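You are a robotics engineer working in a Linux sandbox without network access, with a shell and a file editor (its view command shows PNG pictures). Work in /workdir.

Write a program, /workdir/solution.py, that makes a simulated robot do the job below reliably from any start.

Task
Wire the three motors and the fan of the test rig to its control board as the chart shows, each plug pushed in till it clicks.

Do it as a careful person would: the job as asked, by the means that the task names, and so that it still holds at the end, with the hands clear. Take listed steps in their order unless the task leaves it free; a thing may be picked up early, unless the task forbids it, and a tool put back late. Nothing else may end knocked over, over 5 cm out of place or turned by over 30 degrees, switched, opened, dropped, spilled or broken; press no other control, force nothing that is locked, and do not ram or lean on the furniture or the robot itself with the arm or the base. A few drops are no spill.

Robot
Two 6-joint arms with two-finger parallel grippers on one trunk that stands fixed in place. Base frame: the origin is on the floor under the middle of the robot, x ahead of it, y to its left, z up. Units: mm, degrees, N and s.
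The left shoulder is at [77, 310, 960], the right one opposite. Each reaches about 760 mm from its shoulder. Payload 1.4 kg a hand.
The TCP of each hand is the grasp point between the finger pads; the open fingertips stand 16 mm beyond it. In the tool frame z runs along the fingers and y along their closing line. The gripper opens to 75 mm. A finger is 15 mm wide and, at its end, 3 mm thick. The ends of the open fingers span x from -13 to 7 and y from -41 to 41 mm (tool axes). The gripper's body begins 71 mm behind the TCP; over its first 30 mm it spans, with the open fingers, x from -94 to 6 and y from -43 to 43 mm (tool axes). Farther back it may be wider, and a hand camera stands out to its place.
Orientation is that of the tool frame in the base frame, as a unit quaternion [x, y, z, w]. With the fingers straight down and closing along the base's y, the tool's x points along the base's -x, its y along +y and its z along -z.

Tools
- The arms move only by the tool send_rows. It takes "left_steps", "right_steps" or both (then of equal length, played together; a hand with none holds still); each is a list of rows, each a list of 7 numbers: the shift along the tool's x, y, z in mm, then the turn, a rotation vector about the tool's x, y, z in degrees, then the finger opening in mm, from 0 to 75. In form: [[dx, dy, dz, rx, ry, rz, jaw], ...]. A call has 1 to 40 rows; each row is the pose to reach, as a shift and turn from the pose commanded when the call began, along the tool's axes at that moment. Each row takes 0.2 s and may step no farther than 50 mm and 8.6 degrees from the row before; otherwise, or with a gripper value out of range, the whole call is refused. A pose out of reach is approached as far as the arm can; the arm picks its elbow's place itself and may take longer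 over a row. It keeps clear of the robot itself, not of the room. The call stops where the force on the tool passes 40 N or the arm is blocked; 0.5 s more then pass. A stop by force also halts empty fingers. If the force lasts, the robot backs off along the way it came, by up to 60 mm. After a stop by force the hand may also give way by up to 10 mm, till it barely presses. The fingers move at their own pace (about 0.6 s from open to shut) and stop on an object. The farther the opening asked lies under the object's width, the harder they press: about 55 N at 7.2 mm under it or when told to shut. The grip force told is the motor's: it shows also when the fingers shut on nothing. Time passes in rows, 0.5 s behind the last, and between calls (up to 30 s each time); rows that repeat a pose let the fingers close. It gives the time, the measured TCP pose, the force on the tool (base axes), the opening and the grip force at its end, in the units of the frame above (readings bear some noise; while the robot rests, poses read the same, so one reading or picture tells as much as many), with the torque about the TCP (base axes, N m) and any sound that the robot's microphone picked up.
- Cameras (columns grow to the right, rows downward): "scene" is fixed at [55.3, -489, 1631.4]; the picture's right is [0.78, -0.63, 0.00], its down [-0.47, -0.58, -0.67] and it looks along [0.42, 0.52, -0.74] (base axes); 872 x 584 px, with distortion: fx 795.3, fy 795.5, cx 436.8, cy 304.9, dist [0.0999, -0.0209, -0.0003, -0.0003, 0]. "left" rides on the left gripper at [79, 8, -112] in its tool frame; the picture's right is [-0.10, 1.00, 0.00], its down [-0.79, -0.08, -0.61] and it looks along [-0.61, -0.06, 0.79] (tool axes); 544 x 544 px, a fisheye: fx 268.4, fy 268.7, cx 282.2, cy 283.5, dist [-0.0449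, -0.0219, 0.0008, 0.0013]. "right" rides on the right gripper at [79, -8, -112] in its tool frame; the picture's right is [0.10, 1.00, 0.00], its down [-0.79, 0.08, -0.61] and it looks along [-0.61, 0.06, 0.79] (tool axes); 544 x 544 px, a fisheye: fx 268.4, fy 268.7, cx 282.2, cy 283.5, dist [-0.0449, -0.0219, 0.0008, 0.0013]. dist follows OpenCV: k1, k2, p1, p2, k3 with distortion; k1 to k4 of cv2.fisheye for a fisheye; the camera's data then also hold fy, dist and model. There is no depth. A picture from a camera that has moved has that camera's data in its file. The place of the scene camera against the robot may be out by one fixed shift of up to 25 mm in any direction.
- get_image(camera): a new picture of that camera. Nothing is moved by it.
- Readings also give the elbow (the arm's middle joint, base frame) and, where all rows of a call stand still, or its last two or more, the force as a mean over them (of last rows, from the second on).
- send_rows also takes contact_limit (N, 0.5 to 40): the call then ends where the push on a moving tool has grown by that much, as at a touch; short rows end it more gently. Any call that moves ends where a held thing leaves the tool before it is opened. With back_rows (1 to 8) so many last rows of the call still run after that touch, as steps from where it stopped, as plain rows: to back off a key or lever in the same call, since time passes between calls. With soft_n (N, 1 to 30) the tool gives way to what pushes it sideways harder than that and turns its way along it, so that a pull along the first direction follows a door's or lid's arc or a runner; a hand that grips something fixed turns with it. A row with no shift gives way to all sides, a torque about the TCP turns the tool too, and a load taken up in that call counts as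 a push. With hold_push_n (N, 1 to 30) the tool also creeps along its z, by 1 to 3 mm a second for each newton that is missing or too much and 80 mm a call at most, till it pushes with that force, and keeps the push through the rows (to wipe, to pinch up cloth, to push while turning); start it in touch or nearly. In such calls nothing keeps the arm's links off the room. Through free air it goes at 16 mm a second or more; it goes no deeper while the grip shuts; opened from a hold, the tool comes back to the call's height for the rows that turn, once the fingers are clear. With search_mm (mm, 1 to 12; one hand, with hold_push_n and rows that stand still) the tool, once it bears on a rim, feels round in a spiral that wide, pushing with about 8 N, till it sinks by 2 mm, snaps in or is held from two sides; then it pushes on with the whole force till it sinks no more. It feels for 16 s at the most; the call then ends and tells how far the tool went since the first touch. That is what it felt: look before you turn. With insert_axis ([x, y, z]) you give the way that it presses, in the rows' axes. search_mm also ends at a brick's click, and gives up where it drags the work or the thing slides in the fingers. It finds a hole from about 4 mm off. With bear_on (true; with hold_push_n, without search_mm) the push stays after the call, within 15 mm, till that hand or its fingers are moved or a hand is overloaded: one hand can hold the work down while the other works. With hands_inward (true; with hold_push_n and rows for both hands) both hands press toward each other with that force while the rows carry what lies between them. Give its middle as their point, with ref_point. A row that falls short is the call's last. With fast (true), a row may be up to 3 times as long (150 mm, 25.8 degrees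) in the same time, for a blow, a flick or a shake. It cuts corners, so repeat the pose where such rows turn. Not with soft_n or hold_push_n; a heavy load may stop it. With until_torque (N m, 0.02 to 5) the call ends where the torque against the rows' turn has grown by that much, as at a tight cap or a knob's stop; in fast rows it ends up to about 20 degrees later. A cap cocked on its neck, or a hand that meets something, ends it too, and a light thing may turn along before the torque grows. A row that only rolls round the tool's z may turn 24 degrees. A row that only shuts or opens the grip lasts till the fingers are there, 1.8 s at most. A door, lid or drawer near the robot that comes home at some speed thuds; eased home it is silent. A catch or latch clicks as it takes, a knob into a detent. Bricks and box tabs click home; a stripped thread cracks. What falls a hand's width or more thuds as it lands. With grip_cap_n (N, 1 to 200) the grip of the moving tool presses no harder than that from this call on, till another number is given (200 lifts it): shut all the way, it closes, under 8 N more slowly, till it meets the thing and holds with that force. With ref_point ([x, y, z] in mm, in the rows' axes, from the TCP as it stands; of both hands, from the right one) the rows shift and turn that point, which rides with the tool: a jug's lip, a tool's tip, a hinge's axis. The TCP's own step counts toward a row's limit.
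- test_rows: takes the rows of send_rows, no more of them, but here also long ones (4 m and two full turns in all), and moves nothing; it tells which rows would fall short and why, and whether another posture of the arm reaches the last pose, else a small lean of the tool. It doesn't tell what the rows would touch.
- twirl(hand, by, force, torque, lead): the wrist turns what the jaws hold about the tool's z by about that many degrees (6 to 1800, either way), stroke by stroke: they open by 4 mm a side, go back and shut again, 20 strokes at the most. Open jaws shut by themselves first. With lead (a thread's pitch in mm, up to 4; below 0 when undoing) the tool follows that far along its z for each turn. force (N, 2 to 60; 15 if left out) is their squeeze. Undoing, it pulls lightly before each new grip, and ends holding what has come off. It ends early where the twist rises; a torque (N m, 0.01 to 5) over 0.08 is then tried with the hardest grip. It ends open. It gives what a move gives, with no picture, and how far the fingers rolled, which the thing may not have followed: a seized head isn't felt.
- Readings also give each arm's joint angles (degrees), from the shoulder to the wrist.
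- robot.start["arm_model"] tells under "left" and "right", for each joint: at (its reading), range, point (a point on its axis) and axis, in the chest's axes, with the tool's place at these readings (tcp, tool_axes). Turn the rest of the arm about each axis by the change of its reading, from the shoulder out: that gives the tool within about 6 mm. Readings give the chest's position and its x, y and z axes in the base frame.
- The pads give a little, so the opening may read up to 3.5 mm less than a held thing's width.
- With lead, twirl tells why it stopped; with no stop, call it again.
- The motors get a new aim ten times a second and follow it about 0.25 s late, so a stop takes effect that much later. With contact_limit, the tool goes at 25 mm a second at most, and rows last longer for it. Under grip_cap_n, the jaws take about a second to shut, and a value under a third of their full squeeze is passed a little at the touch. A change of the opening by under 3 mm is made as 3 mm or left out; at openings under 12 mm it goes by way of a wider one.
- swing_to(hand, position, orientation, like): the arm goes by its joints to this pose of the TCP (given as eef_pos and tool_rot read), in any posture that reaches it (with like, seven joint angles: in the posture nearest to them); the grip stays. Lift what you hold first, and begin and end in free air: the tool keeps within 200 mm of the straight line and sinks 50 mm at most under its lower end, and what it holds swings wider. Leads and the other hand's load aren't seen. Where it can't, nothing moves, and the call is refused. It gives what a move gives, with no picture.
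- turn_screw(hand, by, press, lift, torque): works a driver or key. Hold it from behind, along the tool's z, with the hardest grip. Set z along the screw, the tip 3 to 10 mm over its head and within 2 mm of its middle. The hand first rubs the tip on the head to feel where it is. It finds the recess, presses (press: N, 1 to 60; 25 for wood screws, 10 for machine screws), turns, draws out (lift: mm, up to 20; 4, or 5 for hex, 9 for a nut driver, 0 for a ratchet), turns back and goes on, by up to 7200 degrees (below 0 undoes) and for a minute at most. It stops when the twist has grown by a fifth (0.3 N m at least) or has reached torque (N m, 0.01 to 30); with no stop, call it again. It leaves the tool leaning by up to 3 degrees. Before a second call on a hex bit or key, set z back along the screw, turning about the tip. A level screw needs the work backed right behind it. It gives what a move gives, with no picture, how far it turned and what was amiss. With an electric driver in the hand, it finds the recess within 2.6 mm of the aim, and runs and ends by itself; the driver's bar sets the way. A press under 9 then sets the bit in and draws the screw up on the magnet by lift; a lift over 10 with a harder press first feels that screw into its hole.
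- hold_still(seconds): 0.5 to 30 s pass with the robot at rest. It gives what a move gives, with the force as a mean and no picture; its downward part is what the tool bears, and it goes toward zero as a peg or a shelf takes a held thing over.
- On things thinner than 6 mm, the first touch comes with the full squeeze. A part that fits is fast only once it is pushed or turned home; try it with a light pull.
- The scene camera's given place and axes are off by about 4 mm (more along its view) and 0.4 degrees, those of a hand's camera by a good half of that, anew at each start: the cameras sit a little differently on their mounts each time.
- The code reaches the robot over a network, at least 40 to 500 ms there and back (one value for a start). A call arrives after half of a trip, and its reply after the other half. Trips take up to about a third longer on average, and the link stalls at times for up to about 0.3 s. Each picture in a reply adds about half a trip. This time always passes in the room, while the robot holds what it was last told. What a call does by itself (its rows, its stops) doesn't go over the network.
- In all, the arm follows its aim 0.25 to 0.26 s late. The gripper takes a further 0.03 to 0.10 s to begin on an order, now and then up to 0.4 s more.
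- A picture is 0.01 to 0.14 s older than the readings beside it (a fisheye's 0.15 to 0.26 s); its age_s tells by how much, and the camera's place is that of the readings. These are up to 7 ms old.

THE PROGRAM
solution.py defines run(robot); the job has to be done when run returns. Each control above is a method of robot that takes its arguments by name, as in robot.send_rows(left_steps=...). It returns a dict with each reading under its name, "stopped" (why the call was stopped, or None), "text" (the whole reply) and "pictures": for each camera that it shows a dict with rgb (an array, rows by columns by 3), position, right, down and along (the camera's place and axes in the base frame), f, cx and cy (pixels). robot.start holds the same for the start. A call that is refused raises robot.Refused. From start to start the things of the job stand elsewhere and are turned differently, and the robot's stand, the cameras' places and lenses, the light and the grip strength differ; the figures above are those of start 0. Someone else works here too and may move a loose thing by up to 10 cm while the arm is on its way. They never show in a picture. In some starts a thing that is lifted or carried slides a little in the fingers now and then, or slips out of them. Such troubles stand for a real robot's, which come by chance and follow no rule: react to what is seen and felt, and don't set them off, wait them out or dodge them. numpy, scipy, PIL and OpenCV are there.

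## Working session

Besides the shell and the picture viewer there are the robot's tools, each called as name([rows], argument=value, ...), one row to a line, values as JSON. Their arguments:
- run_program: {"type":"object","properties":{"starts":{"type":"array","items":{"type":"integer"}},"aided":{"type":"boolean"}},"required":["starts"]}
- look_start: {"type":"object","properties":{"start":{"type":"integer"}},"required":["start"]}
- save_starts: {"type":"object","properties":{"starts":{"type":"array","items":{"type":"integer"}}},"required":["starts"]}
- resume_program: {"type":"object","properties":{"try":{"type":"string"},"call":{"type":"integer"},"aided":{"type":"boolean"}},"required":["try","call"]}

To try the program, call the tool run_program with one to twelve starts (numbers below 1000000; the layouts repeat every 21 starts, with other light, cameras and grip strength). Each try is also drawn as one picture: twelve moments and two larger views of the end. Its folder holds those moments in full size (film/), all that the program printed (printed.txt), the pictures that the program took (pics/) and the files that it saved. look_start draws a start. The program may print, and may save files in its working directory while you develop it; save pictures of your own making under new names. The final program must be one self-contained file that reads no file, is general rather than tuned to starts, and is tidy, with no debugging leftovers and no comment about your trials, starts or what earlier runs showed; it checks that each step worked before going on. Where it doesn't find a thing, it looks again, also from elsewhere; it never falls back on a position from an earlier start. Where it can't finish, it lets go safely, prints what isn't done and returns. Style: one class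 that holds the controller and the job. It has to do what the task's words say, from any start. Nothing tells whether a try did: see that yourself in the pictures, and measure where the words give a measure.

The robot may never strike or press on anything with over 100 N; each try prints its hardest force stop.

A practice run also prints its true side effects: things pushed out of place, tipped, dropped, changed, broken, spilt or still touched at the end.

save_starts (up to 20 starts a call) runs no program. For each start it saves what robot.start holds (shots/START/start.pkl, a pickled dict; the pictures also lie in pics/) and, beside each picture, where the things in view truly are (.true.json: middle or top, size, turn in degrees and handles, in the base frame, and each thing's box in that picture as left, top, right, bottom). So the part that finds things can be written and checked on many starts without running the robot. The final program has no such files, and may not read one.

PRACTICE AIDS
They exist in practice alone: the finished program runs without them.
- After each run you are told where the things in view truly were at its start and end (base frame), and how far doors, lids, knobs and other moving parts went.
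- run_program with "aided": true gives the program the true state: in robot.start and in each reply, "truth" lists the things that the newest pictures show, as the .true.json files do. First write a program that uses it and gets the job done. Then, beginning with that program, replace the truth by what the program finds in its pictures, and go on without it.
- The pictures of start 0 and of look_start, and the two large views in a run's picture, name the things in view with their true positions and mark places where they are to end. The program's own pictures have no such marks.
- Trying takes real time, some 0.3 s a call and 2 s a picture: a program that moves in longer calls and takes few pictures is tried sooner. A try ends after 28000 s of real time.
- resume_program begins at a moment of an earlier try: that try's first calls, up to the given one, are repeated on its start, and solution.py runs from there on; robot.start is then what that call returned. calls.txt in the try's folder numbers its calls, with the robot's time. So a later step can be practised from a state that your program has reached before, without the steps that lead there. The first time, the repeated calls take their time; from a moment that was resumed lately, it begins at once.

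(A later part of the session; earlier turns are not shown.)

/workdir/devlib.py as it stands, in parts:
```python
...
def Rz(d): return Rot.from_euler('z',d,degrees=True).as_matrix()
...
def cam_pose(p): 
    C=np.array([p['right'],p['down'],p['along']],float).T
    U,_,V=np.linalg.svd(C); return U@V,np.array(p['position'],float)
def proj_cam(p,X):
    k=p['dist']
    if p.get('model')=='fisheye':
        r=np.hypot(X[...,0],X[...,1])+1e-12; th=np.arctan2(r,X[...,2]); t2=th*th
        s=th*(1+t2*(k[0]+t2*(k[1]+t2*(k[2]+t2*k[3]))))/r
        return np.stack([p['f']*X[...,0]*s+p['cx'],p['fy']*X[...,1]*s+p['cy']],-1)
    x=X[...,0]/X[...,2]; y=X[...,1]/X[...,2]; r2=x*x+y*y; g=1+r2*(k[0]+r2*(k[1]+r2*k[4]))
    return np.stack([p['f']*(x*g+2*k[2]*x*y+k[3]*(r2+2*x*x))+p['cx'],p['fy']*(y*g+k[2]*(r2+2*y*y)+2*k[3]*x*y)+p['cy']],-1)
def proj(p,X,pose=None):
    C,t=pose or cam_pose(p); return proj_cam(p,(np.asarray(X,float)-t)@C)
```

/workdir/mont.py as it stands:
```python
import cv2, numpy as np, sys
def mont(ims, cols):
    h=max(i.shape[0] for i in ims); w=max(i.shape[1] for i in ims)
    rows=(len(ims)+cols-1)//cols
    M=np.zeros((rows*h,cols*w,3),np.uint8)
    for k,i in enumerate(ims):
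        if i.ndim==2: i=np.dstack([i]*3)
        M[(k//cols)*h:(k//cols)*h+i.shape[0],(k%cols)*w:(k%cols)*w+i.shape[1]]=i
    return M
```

```bash
cd /workdir; grep -v None runs/005_start9/printed.txt | cut -c1-300; echo; sed -n 27,64p runs/005_start1/printed.txt | cut -c1-100; echo;  sed -n 28,64p runs/005_start9/printed.txt | cut -c1-100|head -26; python3 -c "
import pickle
L=pickle.load(open('runs/005_start9/log.pkl','rb'))
for e in L[1:]:
    if e['rep']['stopped']: print(e['rep']['text'], e['rep']['stopped'])
"
```

```text
[ 415.63748516 -148.37126591    0.        ] 1.519604540385152
left t 51.1 cmd [451.6   2.6 795. ] err [64.4 37.1 16. ] rot [ -6.22 -15.18  -4.66] F [0.6, -0.3, -0.5] gap 75.0 stopped in row 4 (left hand): the force on the tool passed its limit at 47 N (the readings are from after the stop); the commanded pose is now the measured one []
left t 97.3 cmd [280. 450. 980.] err [ 86.5 -31.7 -74.7] rot [ -5.65 -20.05  -3.69] F [0.0, 0.1, -0.3] gap 75.0 stopped in row 15 (left hand): the arm was blocked; the commanded pose is now the measured one []

left t 48.5 cmd [488.    4.5 860. ] err [-0.7 -0.3  2.9] rot [-0.09 -0.64  0.14] F [1.5, 0.4, -0.4] 
left t 50.6 cmd [453.7 163.6 860. ] err [-1.3 -0.8 -1.8] rot [0.05 0.34 0.02] F [1.6, -0.6, -0.9] ga
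left t 52.1 cmd [453.7 163.6 795. ] err [1.  0.5 3.8] rot [-0.19 -0.38  0.07] F [0.5, 0.4, -0.3] gap
left t 53.3 cmd [454.4 163.6 795. ] err [-0.3  0.5  2. ] rot [-0.05 -0.16 -0.01] F [0.4, 0.2, -0.2] 
left t 54.5 cmd [455.1 163.6 795. ] err [-0.5  0.4  2.4] rot [-0.05 -0.27 -0.01] F [-0.5, 0.6, 0.9] 
left t 55.7 cmd [455.8 163.6 795. ] err [0.2 0.5 1.3] rot [-0.05 -0.16 -0.01] F [-0.1, 0.5, -0.1] ga
left t 56.9 cmd [456.5 163.6 795. ] err [-0.5  0.5  1.3] rot [-0.05 -0.16 -0.01] F [-1.1, -0.8, 0.4]
left t 58.1 cmd [457.2 163.6 795. ] err [-0.7  0.6  1.7] rot [-0.05 -0.27 -0.01] F [-0.2, 0.4, 0.0] 
left t 59.2 cmd [457.9 163.6 795. ] err [-0.  -0.1  2. ] rot [-0.08 -0.27  0.1 ] F [-0.7, 0.1, 0.2] 
left t 60.5 cmd [457.2 163.6 795. ] err [ 0.7 -0.1  2. ] rot [-0.08 -0.27  0.1 ] F [-0.5, -0.1, -0.2
left t 61.6 cmd [456.5 163.6 795. ] err [ 1.4 -0.2  1.9] rot [-0.05 -0.27 -0.01] F [0.8, -0.3, -0.2]
left t 62.8 cmd [455.8 163.6 795. ] err [ 2.1 -0.2  1.9] rot [-0.05 -0.27 -0.01] F [-0.1, -0.2, -0.7
left t 64.0 cmd [455.1 163.6 795. ] err [ 1.9 -0.   1.6] rot [-0.05 -0.27 -0.01] F [0.3, -0.1, 0.3] 
left t 65.2 cmd [454.4 163.6 795. ] err [ 0.6  0.8 -0.2] rot [ 0.06 -0.02  0.02] F [0.4, 0.1, 0.1] g
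left t 66.4 cmd [453.7 163.6 795. ] err [ 1.2  0.5 -0.4] rot [0.06 0.09 0.02] F [0.4, -0.6, 0.1] gap
left t 67.6 cmd [453.7 164.3 795. ] err [-0.9  0.6 -1.2] rot [0.17 0.21 0.05] F [0.9, 0.1, 0.9] gap 
left t 68.8 cmd [453.7 165.  795. ] err [-0.   0.1 -0.8] rot [0.06 0.09 0.02] F [-1.0, -0.4, 0.2] ga
left t 70.0 cmd [453.7 165.7 795. ] err [-0.  -0.6 -0.8] rot [0.06 0.09 0.02] F [0.5, 0.5, -0.2] gap
left t 71.2 cmd [453.7 166.4 795. ] err [-0.1  0.2 -1.3] rot [0.05 0.2  0.02] F [0.9, 0.2, -0.1] gap
left t 72.4 cmd [453.7 167.1 795. ] err [-1.5  0.2 -1.2] rot [0.16 0.32 0.05] F [0.8, 0.9, 0.9] gap 
left t 73.6 cmd [453.7 167.8 795. ] err [-1.3  0.7 -1.3] rot [0.16 0.32 0.05] F [-0.1, -0.4, -0.1] g
left t 74.8 cmd [453.7 167.1 795. ] err [-1.4  0.9 -1.4] rot [ 0.19  0.32 -0.06] F [0.0, -0.1, -0.6]
left t 76.0 cmd [453.7 166.4 795. ] err [-1.3  1.3 -1.3] rot [ 0.19  0.32 -0.06] F [-0.4, 0.2, -0.2]
left t 77.2 cmd [453.7 165.7 795. ] err [-1.3  1.  -1. ] rot [ 0.08  0.2  -0.09] F [-0.5, -0.4, -0.7
left t 78.4 cmd [453.7 165.  795. ] err [-1.2  2.  -1.2] rot [ 0.08  0.2  -0.09] F [1.0, 0.1, -0.9] 
left t 79.6 cmd [453.7 164.3 795. ] err [-0.5  1.6 -0.5] rot [-0.05  0.09 -0.01] F [0.4, 0.9, -0.2] 
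left t 80.8 cmd [453.7 163.6 795. ] err [-0.2  2.1 -0.2] rot [-0.05  0.09 -0.01] F [-0.2, -0.3, 0.0]
left t 82.0 cmd [453.7 163.6 795.7] err [-0.2  2.1 -0.9] rot [-0.05  0.09 -0.01] F [-0.3, 0.3, 0.0] 
left t 83.2 cmd [453.7 163.6 796.4] err [ 0.5  1.7 -0.8] rot [-0.05  0.09 -0.01] F [-0.5, -0.4, 0.5]
left t 84.4 cmd [453.7 163.6 797.1] err [ 0.5  1.7 -1.5] rot [-0.05  0.09 -0.01] F [0.0, -0.2, 0.3] 
left t 85.6 cmd [453.7 163.6 797.8] err [ 0.2  1.8 -2.1] rot [-0.03  0.09 -0.12] F [-0.2, 0.2, -0.2]
left t 86.9 cmd [453.7 163.6 798.5] err [-0.   1.7 -2.4] rot [ 0.08  0.2  -0.09] F [-0.2, -0.8, -0.2
left t 88.1 cmd [453.7 163.6 799.2] err [-0.2  1.9 -2.7] rot [ 0.08  0.34 -0.09] F [-0.2, -0.2, -0.2
left t 89.3 cmd [453.7 163.6 798.5] err [-0.   2.  -2.1] rot [ 0.08  0.2  -0.09] F [0.9, 0.9, 0.0] g
left t 90.5 cmd [453.7 163.6 797.8] err [-0.   2.  -1.4] rot [ 0.08  0.2  -0.09] F [-0.7, -0.6, 0.0]
left t 91.7 cmd [453.7 163.6 797.1] err [-0.7  1.9 -1.4] rot [ 0.08  0.34 -0.09] F [0.3, -0.6, -0.8]
left t 92.8 cmd [453.7 163.6 796.4] err [-0.5  1.5 -0.7] rot [ 0.08  0.2  -0.09] F [1.3, 0.7, 0.4] g
left t 94.0 cmd [453.7 163.6 795.7] err [0.1 1.2 0.1] rot [-0.05  0.09 -0.01] F [0.9, 0.5, -0.2] gap

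left t 49.8 cmd [451.6   2.6 860. ] err [ 62.4  45.2 -43.2] rot [ -4.97 -15.9   -2.18] F [-2.7, -3.1
left t 51.1 cmd [451.6   2.6 795. ] err [64.4 37.1 16. ] rot [ -6.22 -15.18  -4.66] F [0.6, -0.3, -0
left t 52.2 cmd [452.3   2.6 795. ] err [64.2 37.9 16. ] rot [ -6.03 -15.33  -4.49] F [-0.5, 0.1, -0
left t 53.4 cmd [453.    2.6 795. ] err [64.1 38.8 16. ] rot [ -5.88 -15.29  -4.57] F [-0.6, -0.1, 0
left t 54.6 cmd [453.7   2.6 795. ] err [63.4 38.8 16. ] rot [ -5.88 -15.29  -4.57] F [-1.1, -0.4, -
left t 55.8 cmd [454.4   2.6 795. ] err [63.1 38.6 16.9] rot [ -5.77 -15.28  -4.54] F [-0.8, 0.5, 0.
left t 57.0 cmd [455.1   2.6 795. ] err [62.4 38.7 17. ] rot [ -5.77 -15.28  -4.54] F [-0.4, -1.0, -
left t 58.1 cmd [455.8   2.6 795. ] err [63.  38.5 17.9] rot [ -5.89 -15.33  -4.57] F [-1.5, -0.1, 0
left t 59.2 cmd [455.1   2.6 795. ] err [63.7 38.4 17.9] rot [ -5.89 -15.33  -4.57] F [-0.3, -0.5, -
left t 60.3 cmd [454.4   2.6 795. ] err [64.4 38.4 18. ] rot [ -5.89 -15.33  -4.57] F [0.3, -0.5, -0
left t 61.5 cmd [453.7   2.6 795. ] err [65.1 38.4 17.9] rot [ -5.89 -15.33  -4.57] F [0.5, -1.1, -0
left t 62.6 cmd [453.    2.6 795. ] err [65.2 37.9 18.1] rot [ -5.88 -15.44  -4.57] F [0.6, -1.6, 0.
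left t 63.8 cmd [452.3   2.6 795. ] err [66.1 38.2 18. ] rot [ -5.88 -15.44  -4.57] F [0.6, 0.6, -1.
left t 64.9 cmd [451.6   2.6 795. ] err [66.5 38.1 17.3] rot [ -5.99 -15.69  -4.6 ] F [0.0, -0.7, -0
left t 66.1 cmd [451.6   3.3 795. ] err [66.  37.9 17. ] rot [ -6.1  -15.69  -4.63] F [0.4, 0.1, -1.
left t 67.2 cmd [451.6   4.  795. ] err [66.1 37.3 17. ] rot [ -6.13 -15.69  -4.52] F [0.6, -0.5, 0.
left t 68.3 cmd [451.6   4.7 795. ] err [66.1 36.6 17. ] rot [ -6.13 -15.69  -4.52] F [0.5, 0.3, 0.2
left t 69.5 cmd [451.6   5.4 795. ] err [65.3 36.4 16.8] rot [ -6.1  -15.69  -4.63] F [0.1, -1.1, -0
left t 70.6 cmd [451.6   6.1 795. ] err [65.4 35.9 16.7] rot [ -6.1  -15.69  -4.63] F [0.2, -0.8, -0
left t 71.9 cmd [451.6   6.8 795. ] err [64.8 36.1 16.5] rot [ -6.07 -15.54  -4.74] F [-0.3, -0.9, 0
left t 73.0 cmd [451.6   6.1 795. ] err [64.8 36.8 16.5] rot [ -6.07 -15.54  -4.74] F [-0.5, -0.6, -
left t 74.2 cmd [451.6   5.4 795. ] err [64.8 37.4 16.4] rot [ -6.07 -15.54  -4.74] F [-0.3, 0.3, 0.
left t 75.3 cmd [451.6   4.7 795. ] err [64.6 38.  16.5] rot [ -6.07 -15.54  -4.74] F [0.0, -0.5, 1.
left t 76.5 cmd [451.6   4.  795. ] err [64.6 38.7 16.5] rot [ -6.07 -15.54  -4.74] F [-0.8, -0.1, -
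left t 77.6 cmd [451.6   3.3 795. ] err [64.4 39.2 16.6] rot [ -6.07 -15.44  -4.74] F [-0.5, -0.6, 0
left t 78.7 cmd [451.6   2.6 795. ] err [64.4 39.9 16.6] rot [ -6.07 -15.44  -4.74] F [-0.7, -0.8, -
time_s: 51.1
left_eef_pos: [516.0, 39.7, 811.0]
left_tool_rot: [0.012, 0.922, -0.061, 0.383]
left_contact_force: [0.6, -0.3, -0.5]
left_ft_torque: [0.0, 0.0, -0.03]
left_finger_gap: 75.0
left_grip_force: 0.1
left_joint angles: [32.9, 39.5, 0.0, 101.1, -3.9, 106.3, 24.9]
left_elbow: [218.2, 197.9, 1163.9]
right_eef_pos: [277.7, -451.2, 981.4]
right_tool_rot: [0.002, 1.0, -0.003, -0.002]
right_contact_force: [-0.7, 0.1, 0.1]
right_ft_torque: [0.0, 0.01, -0.02]
right_finger_gap: 75.0
right_grip_force: 0.2
right_joint angles: [-29.9, 6.6, 0.0, 97.4, 76.1, 90.4, -29.7]
right_elbow: [103.2, -324.8, 1221.9]
left joints allow a turn about the tool's z of: [140.0, -90.0]
chest position: [-0.0, 0.1, 959.8]
chest axes: [[1.0, 0.0, 0.0], [0.0, 1.0, 0.0], [0.0, 0.0, 1.0]]
stops so far: 1, the hardest at 47 N
stopped in row 4 (left hand): the force on the tool passed its limit at 47 N (the readings are from after the stop); the commanded pose is now the measured one stopped in row 4 (left hand): the force on the tool passed its limit at 47 N (the readings are from after the stop); the commanded pose is now the measured one
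time_s: 97.3
left_eef_pos: [366.5, 418.3, 905.3]
left_tool_rot: [0.032, 0.983, -0.049, 0.174]
left_contact_force: [0.0, 0.1, -0.3]
left_ft_torque: [0.04, -0.02, 0.04]
left_finger_gap: 75.0
left_grip_force: 0.0
left_joint angles: [-24.7, 8.6, 0.0, 112.1, 43.5, 76.2, -26.5]
left_elbow: [114.0, 324.9, 1221.0]
right_eef_pos: [277.6, -451.2, 981.4]
right_tool_rot: [0.002, 1.0, -0.003, -0.002]
right_contact_force: [-0.4, -0.2, 0.4]
right_ft_torque: [0.03, 0.01, 0.01]
right_finger_gap: 75.0
right_grip_force: 0.1
right_joint angles: [-29.9, 6.6, 0.0, 97.4, 76.1, 90.3, -29.7]
right_elbow: [104.0, -325.1, 1221.9]
left joints allow a turn about the tool's z of: [90.0, -150.0]
the left forearm leant on something, up to 33 N
chest position: [-0.0, 0.1, 959.8]
chest axes: [[1.0, 0.0, 0.0], [0.0, 1.0, 0.0], [0.0, 0.0, 1.0]]
stops so far: 2, the hardest at 47 N
stopped in row 15 (left hand): the arm was blocked; the commanded pose is now the measured one stopped in row 15 (left hand): the arm was blocked; the commanded pose is now the measured one
```

```bash
cd /workdir; ls runs/005_start9/film; python3 -c "
from mont import *
import glob
f=sorted(glob.glob('runs/005_start9/film/*.png'))
ims=[cv2.imread(x) for x in f]; print([i.shape for i in ims])
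cv2.imwrite('view/a.png',mont([cv2.imread('shots/9/pics/000_left.png'),cv2.imread('shots/9/pics/000_right.png'),ims[6][:544,:700],ims[7][:544,:700]],2))"
```

```text
00_0s.png
01_12s.png
02_24s.png
03_42s.png
04_53s.png
05_65s.png
06_76s.png
07_88s.png
08_99s.png
09_122s.png
10_137s.png
11_152s.png
[(400, 640, 3), (400, 640, 3), (400, 640, 3), (400, 640, 3), (400, 640, 3), (400, 640, 3), (400, 640, 3), (400, 640, 3), (400, 640, 3), (400, 640, 3), (400, 640, 3), (400, 640, 3)]
```

View /workdir/view/a.png

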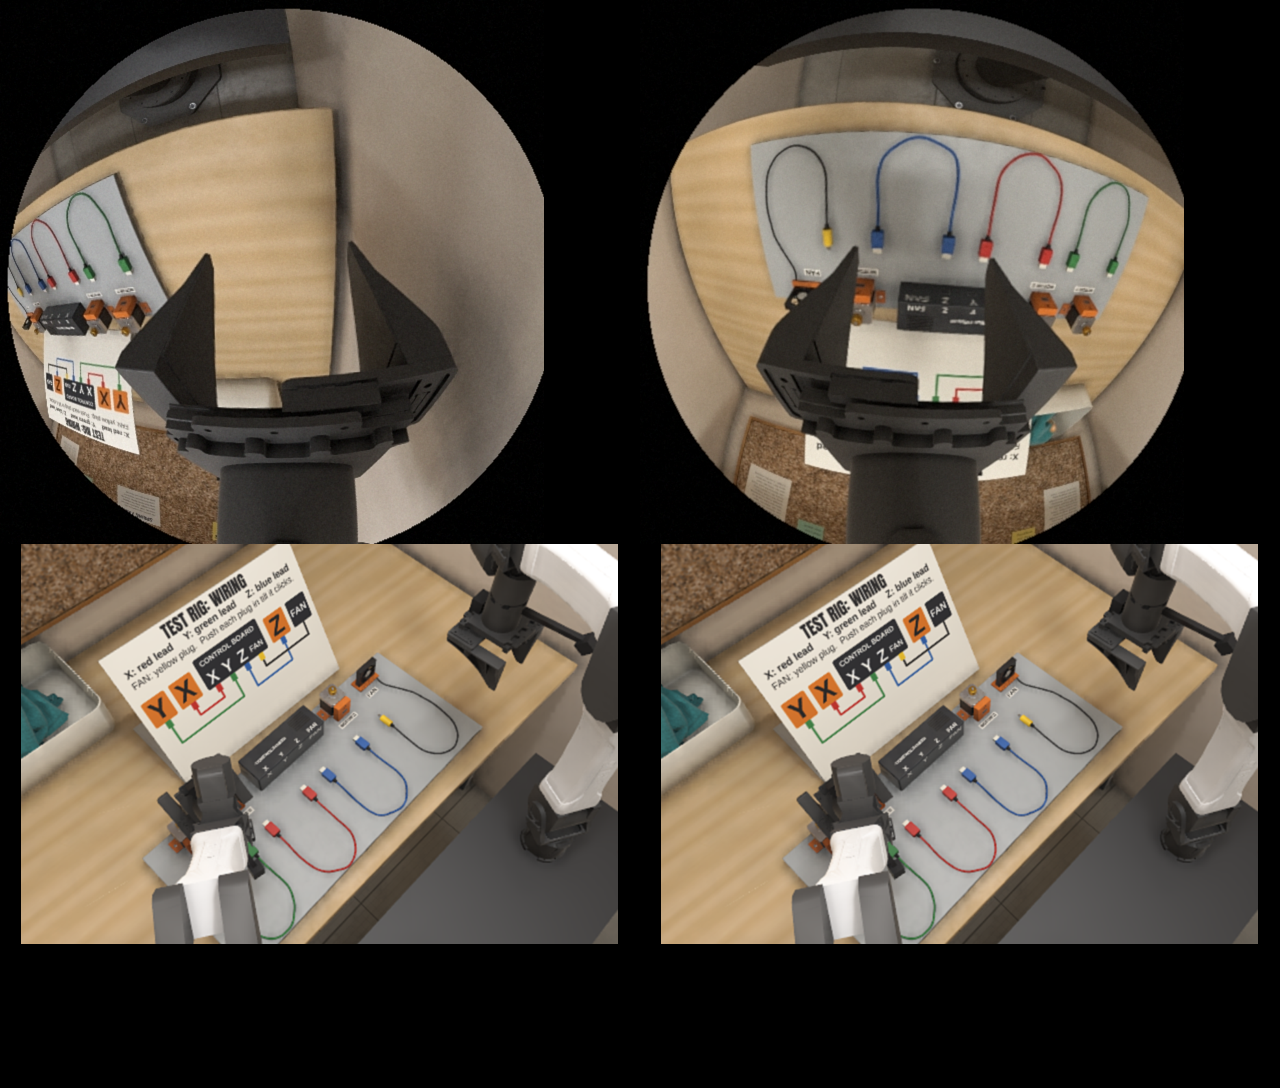

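```bash
cd /workdir; cat > trk.py <<'E'
"""dev tracker + model for bundle adjustment"""
import numpy as np, cv2, pickle
from devlib import *
CH={'lum':[1/3,1/3,1/3],'orange':[.8,0,-.8],'red':[1,-.5,-.5],'green':[-.5,1,-.5],'blue':[-.7,0,.7],'yellow':[.4,.4,-.8]}
CHN=list(CH); CHM=np.array([CH[k] for k in CHN],np.float32)
def sample(img,xy):
    sh=xy.shape[:-1]; m=xy.reshape(-1,2).astype(np.float32); n=len(m); w=1024; pad=(-n)%w
    m=np.vstack([m,np.zeros((pad,2),np.float32)]).reshape(-1,w,2)
    o=cv2.remap(img,m[...,0],m[...,1],cv2.INTER_LINEAR)
    return o.reshape(-1,*img.shape[2:])[:n].reshape(*sh,*img.shape[2:])
def unproj(p,xy):
    xy=np.asarray(xy,float); x=(xy[...,0]-p['cx'])/p['f']; y=(xy[...,1]-p['cy'])/p['fy']; rd=np.hypot(x,y)+1e-12; k=p['dist']; th=rd.copy()
    for _ in range(12): t2=th*th; th=rd/(1+t2*(k[0]+t2*(k[1]+t2*(k[2]+t2*k[3]))))
    return np.stack([x/rd*np.sin(th),y/rd*np.sin(th),np.cos(th)],-1)
def load(run):
    L=pickle.load(open(run+'/log.pkl','rb')); out=[]; last=None
    for e in L:
        if e['kind']=='rig': c,yaw=e['c'],e['yaw']
        elif e['kind']=='move': last=e
        elif e['kind']=='pic' and e['cam']!='scene':
            p=e['rep']['pictures'][e['cam']]; h=e['cam']; C,t=cam_pose(p); A=Rz(yaw)
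            r=last['rep']
            out.append(dict(p=p,hand=h,read=(A.T@C,A.T@(t-c-[0,0,754])),gap=r[h+'_finger_gap'],q=r[h+'_joint angles'],
               tool=(A.T@Rot.from_quat(r[h+'_tool_rot']).as_matrix(),A.T@(np.array(r[h+'_eef_pos'])-c-[0,0,754])),cmd=last['cmd'][h],run=run))
    return out
E
python3 -c "
from trk import *; from mont import *
V=load('runs/005_start1')
for h in ('left','right'):
    v=[x for x in V if x['hand']==h]
    M=[(x['tool'][0].T@x['read'][0],x['tool'][0].T@(x['read'][1]-x['tool'][1])) for x in v]
    print(h,np.mean([m[0] for m in M],0).round(4),np.mean([m[1] for m in M],0).round(2),np.std([m[1] for m in M],0).round(2))
    S=np.array([x['p']['rgb'].astype(np.float32) for x in v[:24]])
    cv2.imwrite(f'view/mean_{h}.png',(255*(S.mean(0)/255)**.55)[...,::-1])
im=cv2.resize(cv2.imread('view/mean_left.png')[200:544,70:500],None,fx=3,fy=3,interpolation=cv2.INTER_CUBIC)
x=V[0]; Cm=x['tool'][0].T@x['read'][0]; tm=x['tool'][0].T@(x['read'][1]-x['tool'][1])
for P,c in [([7,37.5,16],'a'),([-13,37.5,16],'b'),([0,37.5,0],'t'),([7,-37.5,16],'a'),([-13,-37.5,16],'b'),([0,-37.5,0],'t'),([6,43,-71],'c'),([6,-43,-71],'c'),([-94,43,-71],'d'),([-94,-43,-71],'d'),([-50,43,-71],'e'),([-50,-43,-71],'e')]:
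    q=(proj(x['p'],np.array([P],float),(Cm,tm))[0]-[70,200]+.5)*3
    cv2.circle(im,tuple(int(a) for a in q),3,(0,0,255),-1); cv2.putText(im,c,tuple(int(a)+4 for a in q),0,.6,(0,255,255),1)
cv2.imwrite('view/a.png',im)
"

```

```text
left [[-9.690e-02 -7.871e-01 -6.091e-01]
 [ 9.953e-01 -7.650e-02 -5.940e-02]
 [ 2.000e-04 -6.120e-01  7.909e-01]] [  80.65    8.08 -111.5 ] [0.19 0.19 0.15]
right [[ 9.790e-02 -7.870e-01 -6.092e-01]
 [ 9.952e-01  7.770e-02  5.950e-02]
 [ 6.000e-04 -6.121e-01  7.908e-01]] [  78.34   -7.41 -112.57] [0.16 0.19 0.17][ WARN:0@0.592] global loadsave.cpp:1063 imwrite_ Unsupported depth image for selected encoder is fallbacked to CV_8U.
```

View /workdir/view/a.png

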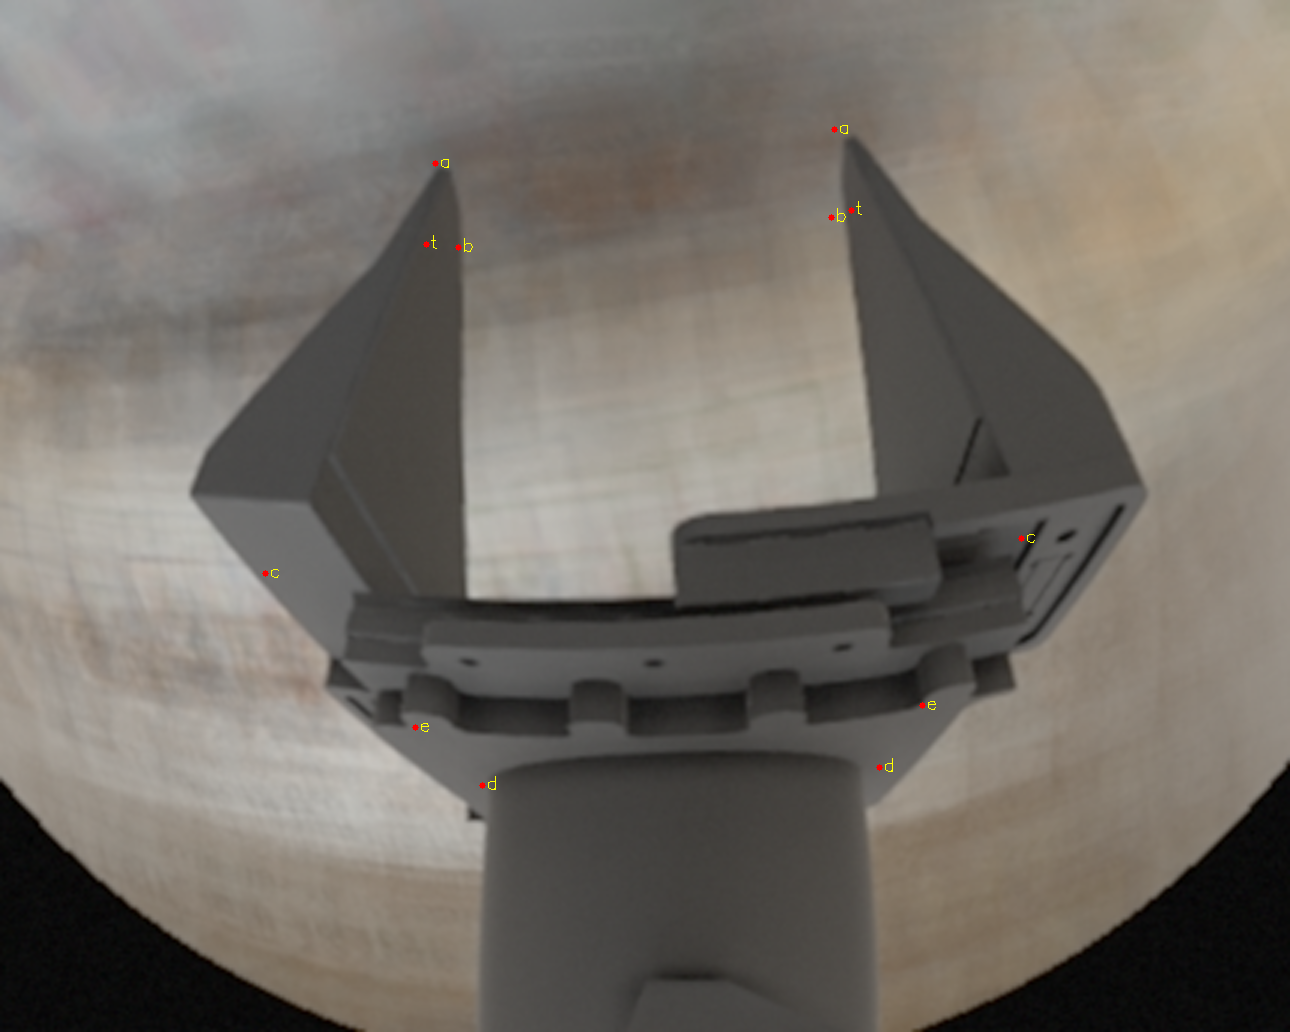

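```bash
cd /workdir; python3 -c "
from trk import *; from mont import *
import glob
for h in ('left','right'):
    S=[];M=[]
    for f in sorted(glob.glob('shots/*/start.pkl')):
        d=pickle.load(open(f,'rb')); p=d['pictures'][h]; C,t=cam_pose(p); R=Rot.from_quat(d[h+'_tool_rot']).as_matrix()
        M.append(np.r_[R.T@(t-d[h+'_eef_pos']),Rot.from_matrix(R.T@C).as_rotvec(degrees=True)]); S.append(p['rgb'])
    print(h,np.mean(M,0).round(2),np.std(M,0).round(2), p['cx'],p['cy'],p['dist'])
V=load('runs/005_start1'); x=V[0]; Cm=x['tool'][0].T@x['read'][0]; tm=x['tool'][0].T@(x['read'][1]-x['tool'][1])
tm=tm+[-1,-1.7,0]
def bp(q,y):
    r=Cm@unproj(x['p'],np.array(q)/3-.5+[70,200]); return (tm+r*(y-tm[1])/r[1]).round(1)
for n,q in [('tip',(447,168)),('front1',(460,215)),('front2',(463,300)),('front3',(467,598)),('rear1',(400,290)),('rear2',(330,455)),('rear3',(310,500)),('base',(366,592))]: print('L',n,bp(q,-37.5))
for n,q in [('tip',(846,138)),('front1',(841,185)),('front2',(852,280)),('front3',(876,495)),('rear2',(980,415)),('rear3',(1008,472))]: print('R',n,bp(q,37.5))
"

```

```text
left [  80.56    8.15 -111.53  -28.42  -31.32   91.75] [0.18 0.19 0.15 0.07 0.09 0.06] 282.2 283.5 [-0.0449 -0.0219  0.0008  0.0013]
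right [  78.25   -7.37 -112.6   -30.54  -27.69   81.08] [0.17 0.18 0.12 0.08 0.06 0.07] 282.2 283.5 [-0.0449 -0.0219  0.0008  0.0013]
L tip [  4.3 -37.5  16.9]
L front1 [ -6.9 -37.5  17.1]
L front2 [-18.7 -37.5   4.9]
L front3 [-49.  -37.5 -44.2]
L rear1 [  5.5 -37.5 -20.4]
L rear2 [  9.7 -37.5 -56.1]
L rear3 [ 11.1 -37.5 -63.9]
L base [ -8.1 -37.5 -65.4]
R tip [ 5.4 37.5 13.9]
R front1 [-6.4 37.5 16.1]
R front2 [-18.7  37.5   2.2]
R front3 [-40.3  37.5 -32.2]
R rear2 [ 13.1  37.5 -59. ]
R rear3 [ 15.   37.5 -68.4]
```

```bash
cd /workdir; cat >> trk.py <<'E'
E3=np.eye(3)
def seg(a,b,out,ch,n1,n2=None,ridge=False,own=-1,tag='',sgn=1):
    return dict(a=np.array(a,float),b=np.array(b,float),out=np.array(out,float),ch=CHN.index(ch),n1=np.array(n1,float),n2=np.array(n2 if n2 is not None else -np.array(n1),float),flat=n2 is None,ridge=ridge,own=own,tag=tag,sgn=sgn)
def box(lo,hi,ch,own,tag,sgn=1,keep=lambda n1,n2:True):
    B=np.array([lo,hi],float); S=[]
    for k in range(3):
        i,j=[a for a in range(3) if a!=k]
        for si in(0,1):
            for sj in(0,1):
                a=np.zeros(3); a[i]=B[si,i]; a[j]=B[sj,j]; b=a.copy(); a[k]=B[0,k]; b[k]=B[1,k]
                n1=E3[i]*(2*si-1); n2=E3[j]*(2*sj-1)
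                if keep(n1,n2): S.append(seg(a,b,n1+n2,ch,n1,n2,own=own,tag=tag,sgn=sgn))
    return S
def rect(c,e1,e2,n,ch,own,tag,sgn=1,ridge=False):
    c,e1,e2=[np.array(x,float) for x in(c,e1,e2)]
    return [seg(c+s*p-q,c+s*p+q,s*p/np.linalg.norm(p),ch,n,own=own,tag=tag,sgn=sgn,ridge=ridge) for p,q in((e1,e2),(e2,e1)) for s in(1,-1)]
FINGER=np.array([[7,0,17],[-8,0,17],[-20,0,3],[-50,0,-44],[-62,0,-66],[13,0,-66],[7,4,17],[-8,4,17],[13,30,-58],[13,30,-68],[-62,30,-66]],float)
def hand_mask(p,gap,mount,grow=7):
    m=np.zeros(p['rgb'].shape[:2],np.uint8); cv2.circle(m,(280,281),266,1,-1)
    for s in(1,-1):
        q=proj(p,(FINGER+[0,gap/2,0])*[1,s,1],mount); cv2.fillConvexPoly(m,cv2.convexHull(q.astype(np.int32)),0)
    for B in ([[x,y,z] for x in(-90,0,10) for y in(-45,-15,15,45) for z in(-66,-85)],[[x,y,z] for x in(-75,-15) for y in(-30,30) for z in(-85,-140,-200)]):
        q=proj(p,np.array(B,float),mount); cv2.fillConvexPoly(m,cv2.convexHull(q.astype(np.int32)),0)
    return cv2.erode(m,np.ones((grow*2+1,)*2,np.uint8))
def points(S,boxes,p,pose,mask,px=3.,trim=1.2):
    """visible sample points: segment index, fraction"""
    C,t=pose; I=[];F=[]
    for i,s in enumerate(S):
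        v=t-(s['a']+s['b'])/2; v/=np.linalg.norm(v); d1,d2=v@s['n1'],v@s['n2']
        if d1*d2>0 or (s['flat'] and d1<0.2): continue
        L=np.linalg.norm(s['b']-s['a'])
        q=proj(p,s['a']+np.linspace(0,1,5)[:,None]*(s['b']-s['a']),pose); l=np.linalg.norm(np.diff(q,axis=0),axis=1).sum()
        e=min(.45,max(trim/L,2/l)); n=int(np.clip(l*(1-2*e)/px,1,40)); f=e+(1-2*e)*(np.arange(n)+.5)/n
        if l<4: continue
        I+= [i]*n; F+=list(f)
    I=np.array(I,int);F=np.array(F)
    if not len(I): return I,F
    X=xyz(S,I,F); q=proj(p,X,pose); qi=np.round(q).astype(int)
    ok=(qi>=0).all(1)&(qi<544).all(1)&(((X-t)@C)[:,2]>0); ok[ok]=mask[qi[ok,1],qi[ok,0]]>0
    own=np.array([S[i]['own'] for i in I]); D=t-X
    for k,(lo,hi) in enumerate(boxes):
        a=(np.array(lo)-1.5-X)/D; b=(np.array(hi)+1.5-X)/D
        t0=np.minimum(a,b).max(1); t1=np.maximum(a,b).min(1)
        ok&=~((t1>t0)&(t1>0)&(t0<1)&(own!=k))
    return I[ok],F[ok]
def xyz(S,I,F):
    A=np.array([s['a'] for s in S]);B=np.array([s['b'] for s in S]); return A[I]+F[:,None]*(B-A)[I]
def normals(S,I,F,p,pose):
    X=xyz(S,I,F); T=np.array([(s['b']-s['a'])/np.linalg.norm(s['b']-s['a']) for s in S])[I]; O=np.array([s['out'] for s in S])[I]
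    q=proj(p,X,pose); tq=proj(p,X+.1*T,pose)-q; tq/=np.linalg.norm(tq,axis=1)[:,None]; n=np.c_[-tq[:,1],tq[:,0]]
    n*=np.sign(((proj(p,X+.1*O,pose)-q)*n).sum(1))[:,None]
    return X,q,n,tq
def measure(S,I,F,p,pose,img,R):
    X,q,n,tq=normals(S,I,F,p,pose)
    d=np.arange(-R-2.5,R+2.6,.5)
    pr=sum(sample(img,q[:,None]+d[None,:,None]*n[:,None]+k*tq[:,None]) for k in(-1,0,1))/3
    ch=np.array([s['ch'] for s in S])[I]; sg=np.array([s['sgn'] for s in S])[I]; rd=np.array([s['ridge'] for s in S])[I]
    pr=np.einsum('ndc,nc->nd',pr,CHM[ch])*sg[:,None]
    from scipy.ndimage import correlate1d
    x=np.arange(-5,6)*.5; g=np.exp(-x*x/2/.9**2); ks=-x*g; ks/=ks[ks>0].sum(); g2=np.exp(-x*x/2/1.1**2); kr=(1-x*x/1.21)*g2; kr-=kr.mean(); kr/=kr[kr>0].sum()
    r=np.where(rd[:,None],correlate1d(pr,kr,1),correlate1d(pr,ks,1))[:,4:-4]; d=d[4:-4]
    pk=(r[:,1:-1]>r[:,:-2])&(r[:,1:-1]>=r[:,2:])
    sc=np.where(pk,r[:,1:-1]*np.exp(-(d[1:-1]/R)**2*.7),0); j=sc.argmax(1)+1; a=np.arange(len(j))
    y0,y1,y2=r[a,j-1],r[a,j],r[a,j+1]; off=d[j]+.25*(y0-y2)/np.minimum(y0-2*y1+y2,-1e-6)
    st=np.where(sc.max(1)>0,y1,0)
    return X,q+off[:,None]*n,n,st
def step_pose(pose,x):
    return pose[0]@Rot.from_rotvec(x[3:]).as_matrix(),pose[1]+x[:3]
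def jac(p,pose,X,n):
    q=proj(p,X,pose); J=np.zeros((len(X),6))
    for k in range(6):
        e=np.zeros(6); e[k]=1e-3 if k<3 else 1e-5
        J[:,k]=((proj(p,X,step_pose(pose,e))-q)*n).sum(1)/e[k]
    return q,J
def fit(S,boxes,p,pose,mask,Rs=(10,6,4,2.5,2),prior=(8,.06)):
    img=p['rgb'].astype(np.float32); pose0=pose
    for R in Rs:
        I,F=points(S,boxes,p,pose,mask); X,m,n,st=measure(S,I,F,p,pose,img,R); w0=np.clip((st-2)/10,0,1)
        for it in range(4):
            q,J=jac(p,pose,X,n); r=((m-q)*n).sum(1); c=max(R/5,.4); w=w0/(1+(r/c)**2)
            Pm=np.diag([1/prior[0]**2]*3+[1/prior[1]**2]*3)*c*c*4
            x0=np.r_[pose0[1]-pose[1],Rot.from_matrix(pose[0].T@pose0[0]).as_rotvec()]
            x=np.linalg.solve(J.T@(J*w[:,None])+Pm,J.T@(w*r)+Pm@x0); pose=step_pose(pose,x)
    return pose,dict(I=I,F=F,m=m,n=n,w0=w0,r=r,st=st)
def coarse(S,boxes,p,pose,mask,span=8):
    I,F=points(S,boxes,p,pose,mask,px=8); k=~np.array([S[i]['ridge'] for i in I]); I=I[k];F=F[k]
    X,q,n,_=normals(S,I,F,p,pose); ch=np.array([s['ch'] for s in S])[I]; sg=np.array([s['sgn'] for s in S])[I]
    img=cv2.GaussianBlur(p['rgb'].astype(np.float32),(0,0),2); Xc=(X-pose[1])@pose[0]
    g=np.arange(-span,span+.1,1); H=np.radians([[a,b,c] for a in g for b in g for c in np.arange(-6,7,2)]); Rm=Rot.from_rotvec(H).as_matrix()
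    Q=proj_cam(p,Xc[None]@Rm)
    d=np.einsum('hnc,nc->hn',sample(img,Q-3*n)-sample(img,Q+3*n),CHM[ch])*sg
    sc=(np.clip(d,-10,20)*sample(mask,Q)).sum(1); j=sc.argmax()
    return pose[0]@Rm[j],pose[1]
def draw(S,boxes,p,pose,mask,k=2,g=.7,res=None):
    im=(255*(p['rgb'][...,::-1]/255.)**g).astype(np.uint8); im[mask==0]//=2; im=cv2.resize(im,None,fx=k,fy=k,interpolation=cv2.INTER_CUBIC)
    I,F=points(S,boxes,p,pose,mask,px=2)
    for q in proj(p,xyz(S,I,F),pose): cv2.circle(im,tuple(int(a) for a in (q+.5)*k),1,(255,0,255),-1)
    return im
def mount(v): return v['tool'][0].T@v['read'][0],v['tool'][0].T@(v['read'][1]-v['tool'][1])
E
cat > model0.py <<'E'
from trk import *
P0=dict(face=83.5,my=245,mx=148,mz=-148,mw=20,md=14,mh=50,bl=88,br=-90,bh=55,bd=60,lu=70,lw=25,ld=6,pu=14.,pb0=-17.5,pb1=8.5,pw=8.5,ph=12,nw=6,nh=3.5,n1=17.5,
 ly=245,lx=148,lz=-148,pf=-143.5,pl=330,pr=-330,sz=25,sw=6.5,sh=4)
def model(P,plugs=True):
    S=[];B=[]
    def own(lo,hi): B.append((lo,hi)); return len(B)-1
    f=P['face']
    for m in('y','x','z'):
        v=P['m'+m]; lo,hi=[f,v-P['mw'],0],[f+P['md'],v+P['mw'],P['mh']]
        k=own(lo,hi); S+=box(lo,hi,'orange',k,'block',keep=lambda a,b:(a+b)[0]<0 or (a+b)[2]>0)
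        S+=rect([P['lu'],P['l'+m],0],[P['ld'],0,0],[0,P['lw'],0],[0,0,1],'lum',-1,'label')
    lo,hi=[f,P['br'],0],[f+P['bd'],P['bl'],P['bh']]; k=own(lo,hi); S+=box(lo,hi,'lum',k,'board',-1,keep=lambda a,b:(a+b)[2]<0 or (a+b)[0]<0)
    S+=[seg([P['pf'],P['pr'],0],[P['pf'],P['pl'],0],[-1,0,0],'orange',[0,0,1],sgn=-1,tag='plate')]
    for v,s in((P['pl'],1),(P['pr'],-1)): S+=[seg([P['pf'],v,0],[140,v,0],[0,s,0],'orange',[0,0,1],[0,s,0],sgn=-1,tag='plate')]
    if plugs:
      for v,c in zip([285,185,130,30,-25,-125],['green']*2+['red']*2+['blue']*2):
        lo,hi=[P['pu']+P['pb0'],v-P['pw'],0],[P['pu']+P['pb1'],v+P['pw'],P['ph']]; k=own(lo,hi); S+=box(lo,hi,c,k,'plug',keep=lambda a,b:not((a+b)[0]<0 and (a+b)[2]<0))
    return S,B
E
python3 -c "
from model0 import *; from mont import *
V=load('runs/005_start1'); S,B=model(P0); ims=[]
for i in [4,9,14,66]:
    v=V[i]; m=hand_mask(v['p'],v['gap'],mount(v)); po=coarse(S,B,v['p'],v['read'],m); po,r=fit(S,B,v['p'],po,m)
    print(Rot.from_matrix(po[0]@v['read'][0].T).as_rotvec(degrees=True).round(2),(po[1]-v['read'][1]).round(1))
    ims.append(draw(S,B,v['p'],po,m,k=2)[120:800,:][::-1,::-1])
cv2.imwrite('view/a.png',mont(ims,2))
"

```

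```text
[ 2.53  4.8  -2.68] [5.2 3.4 8.3]
[ 4.34  5.27 -2.32] [7.4 7.8 5.9]
[ 5.67  5.74 -1.72] [5.  8.5 5.5]
[-1.17 -0.89 -1.72] [-7.   4.7  1.5]
```

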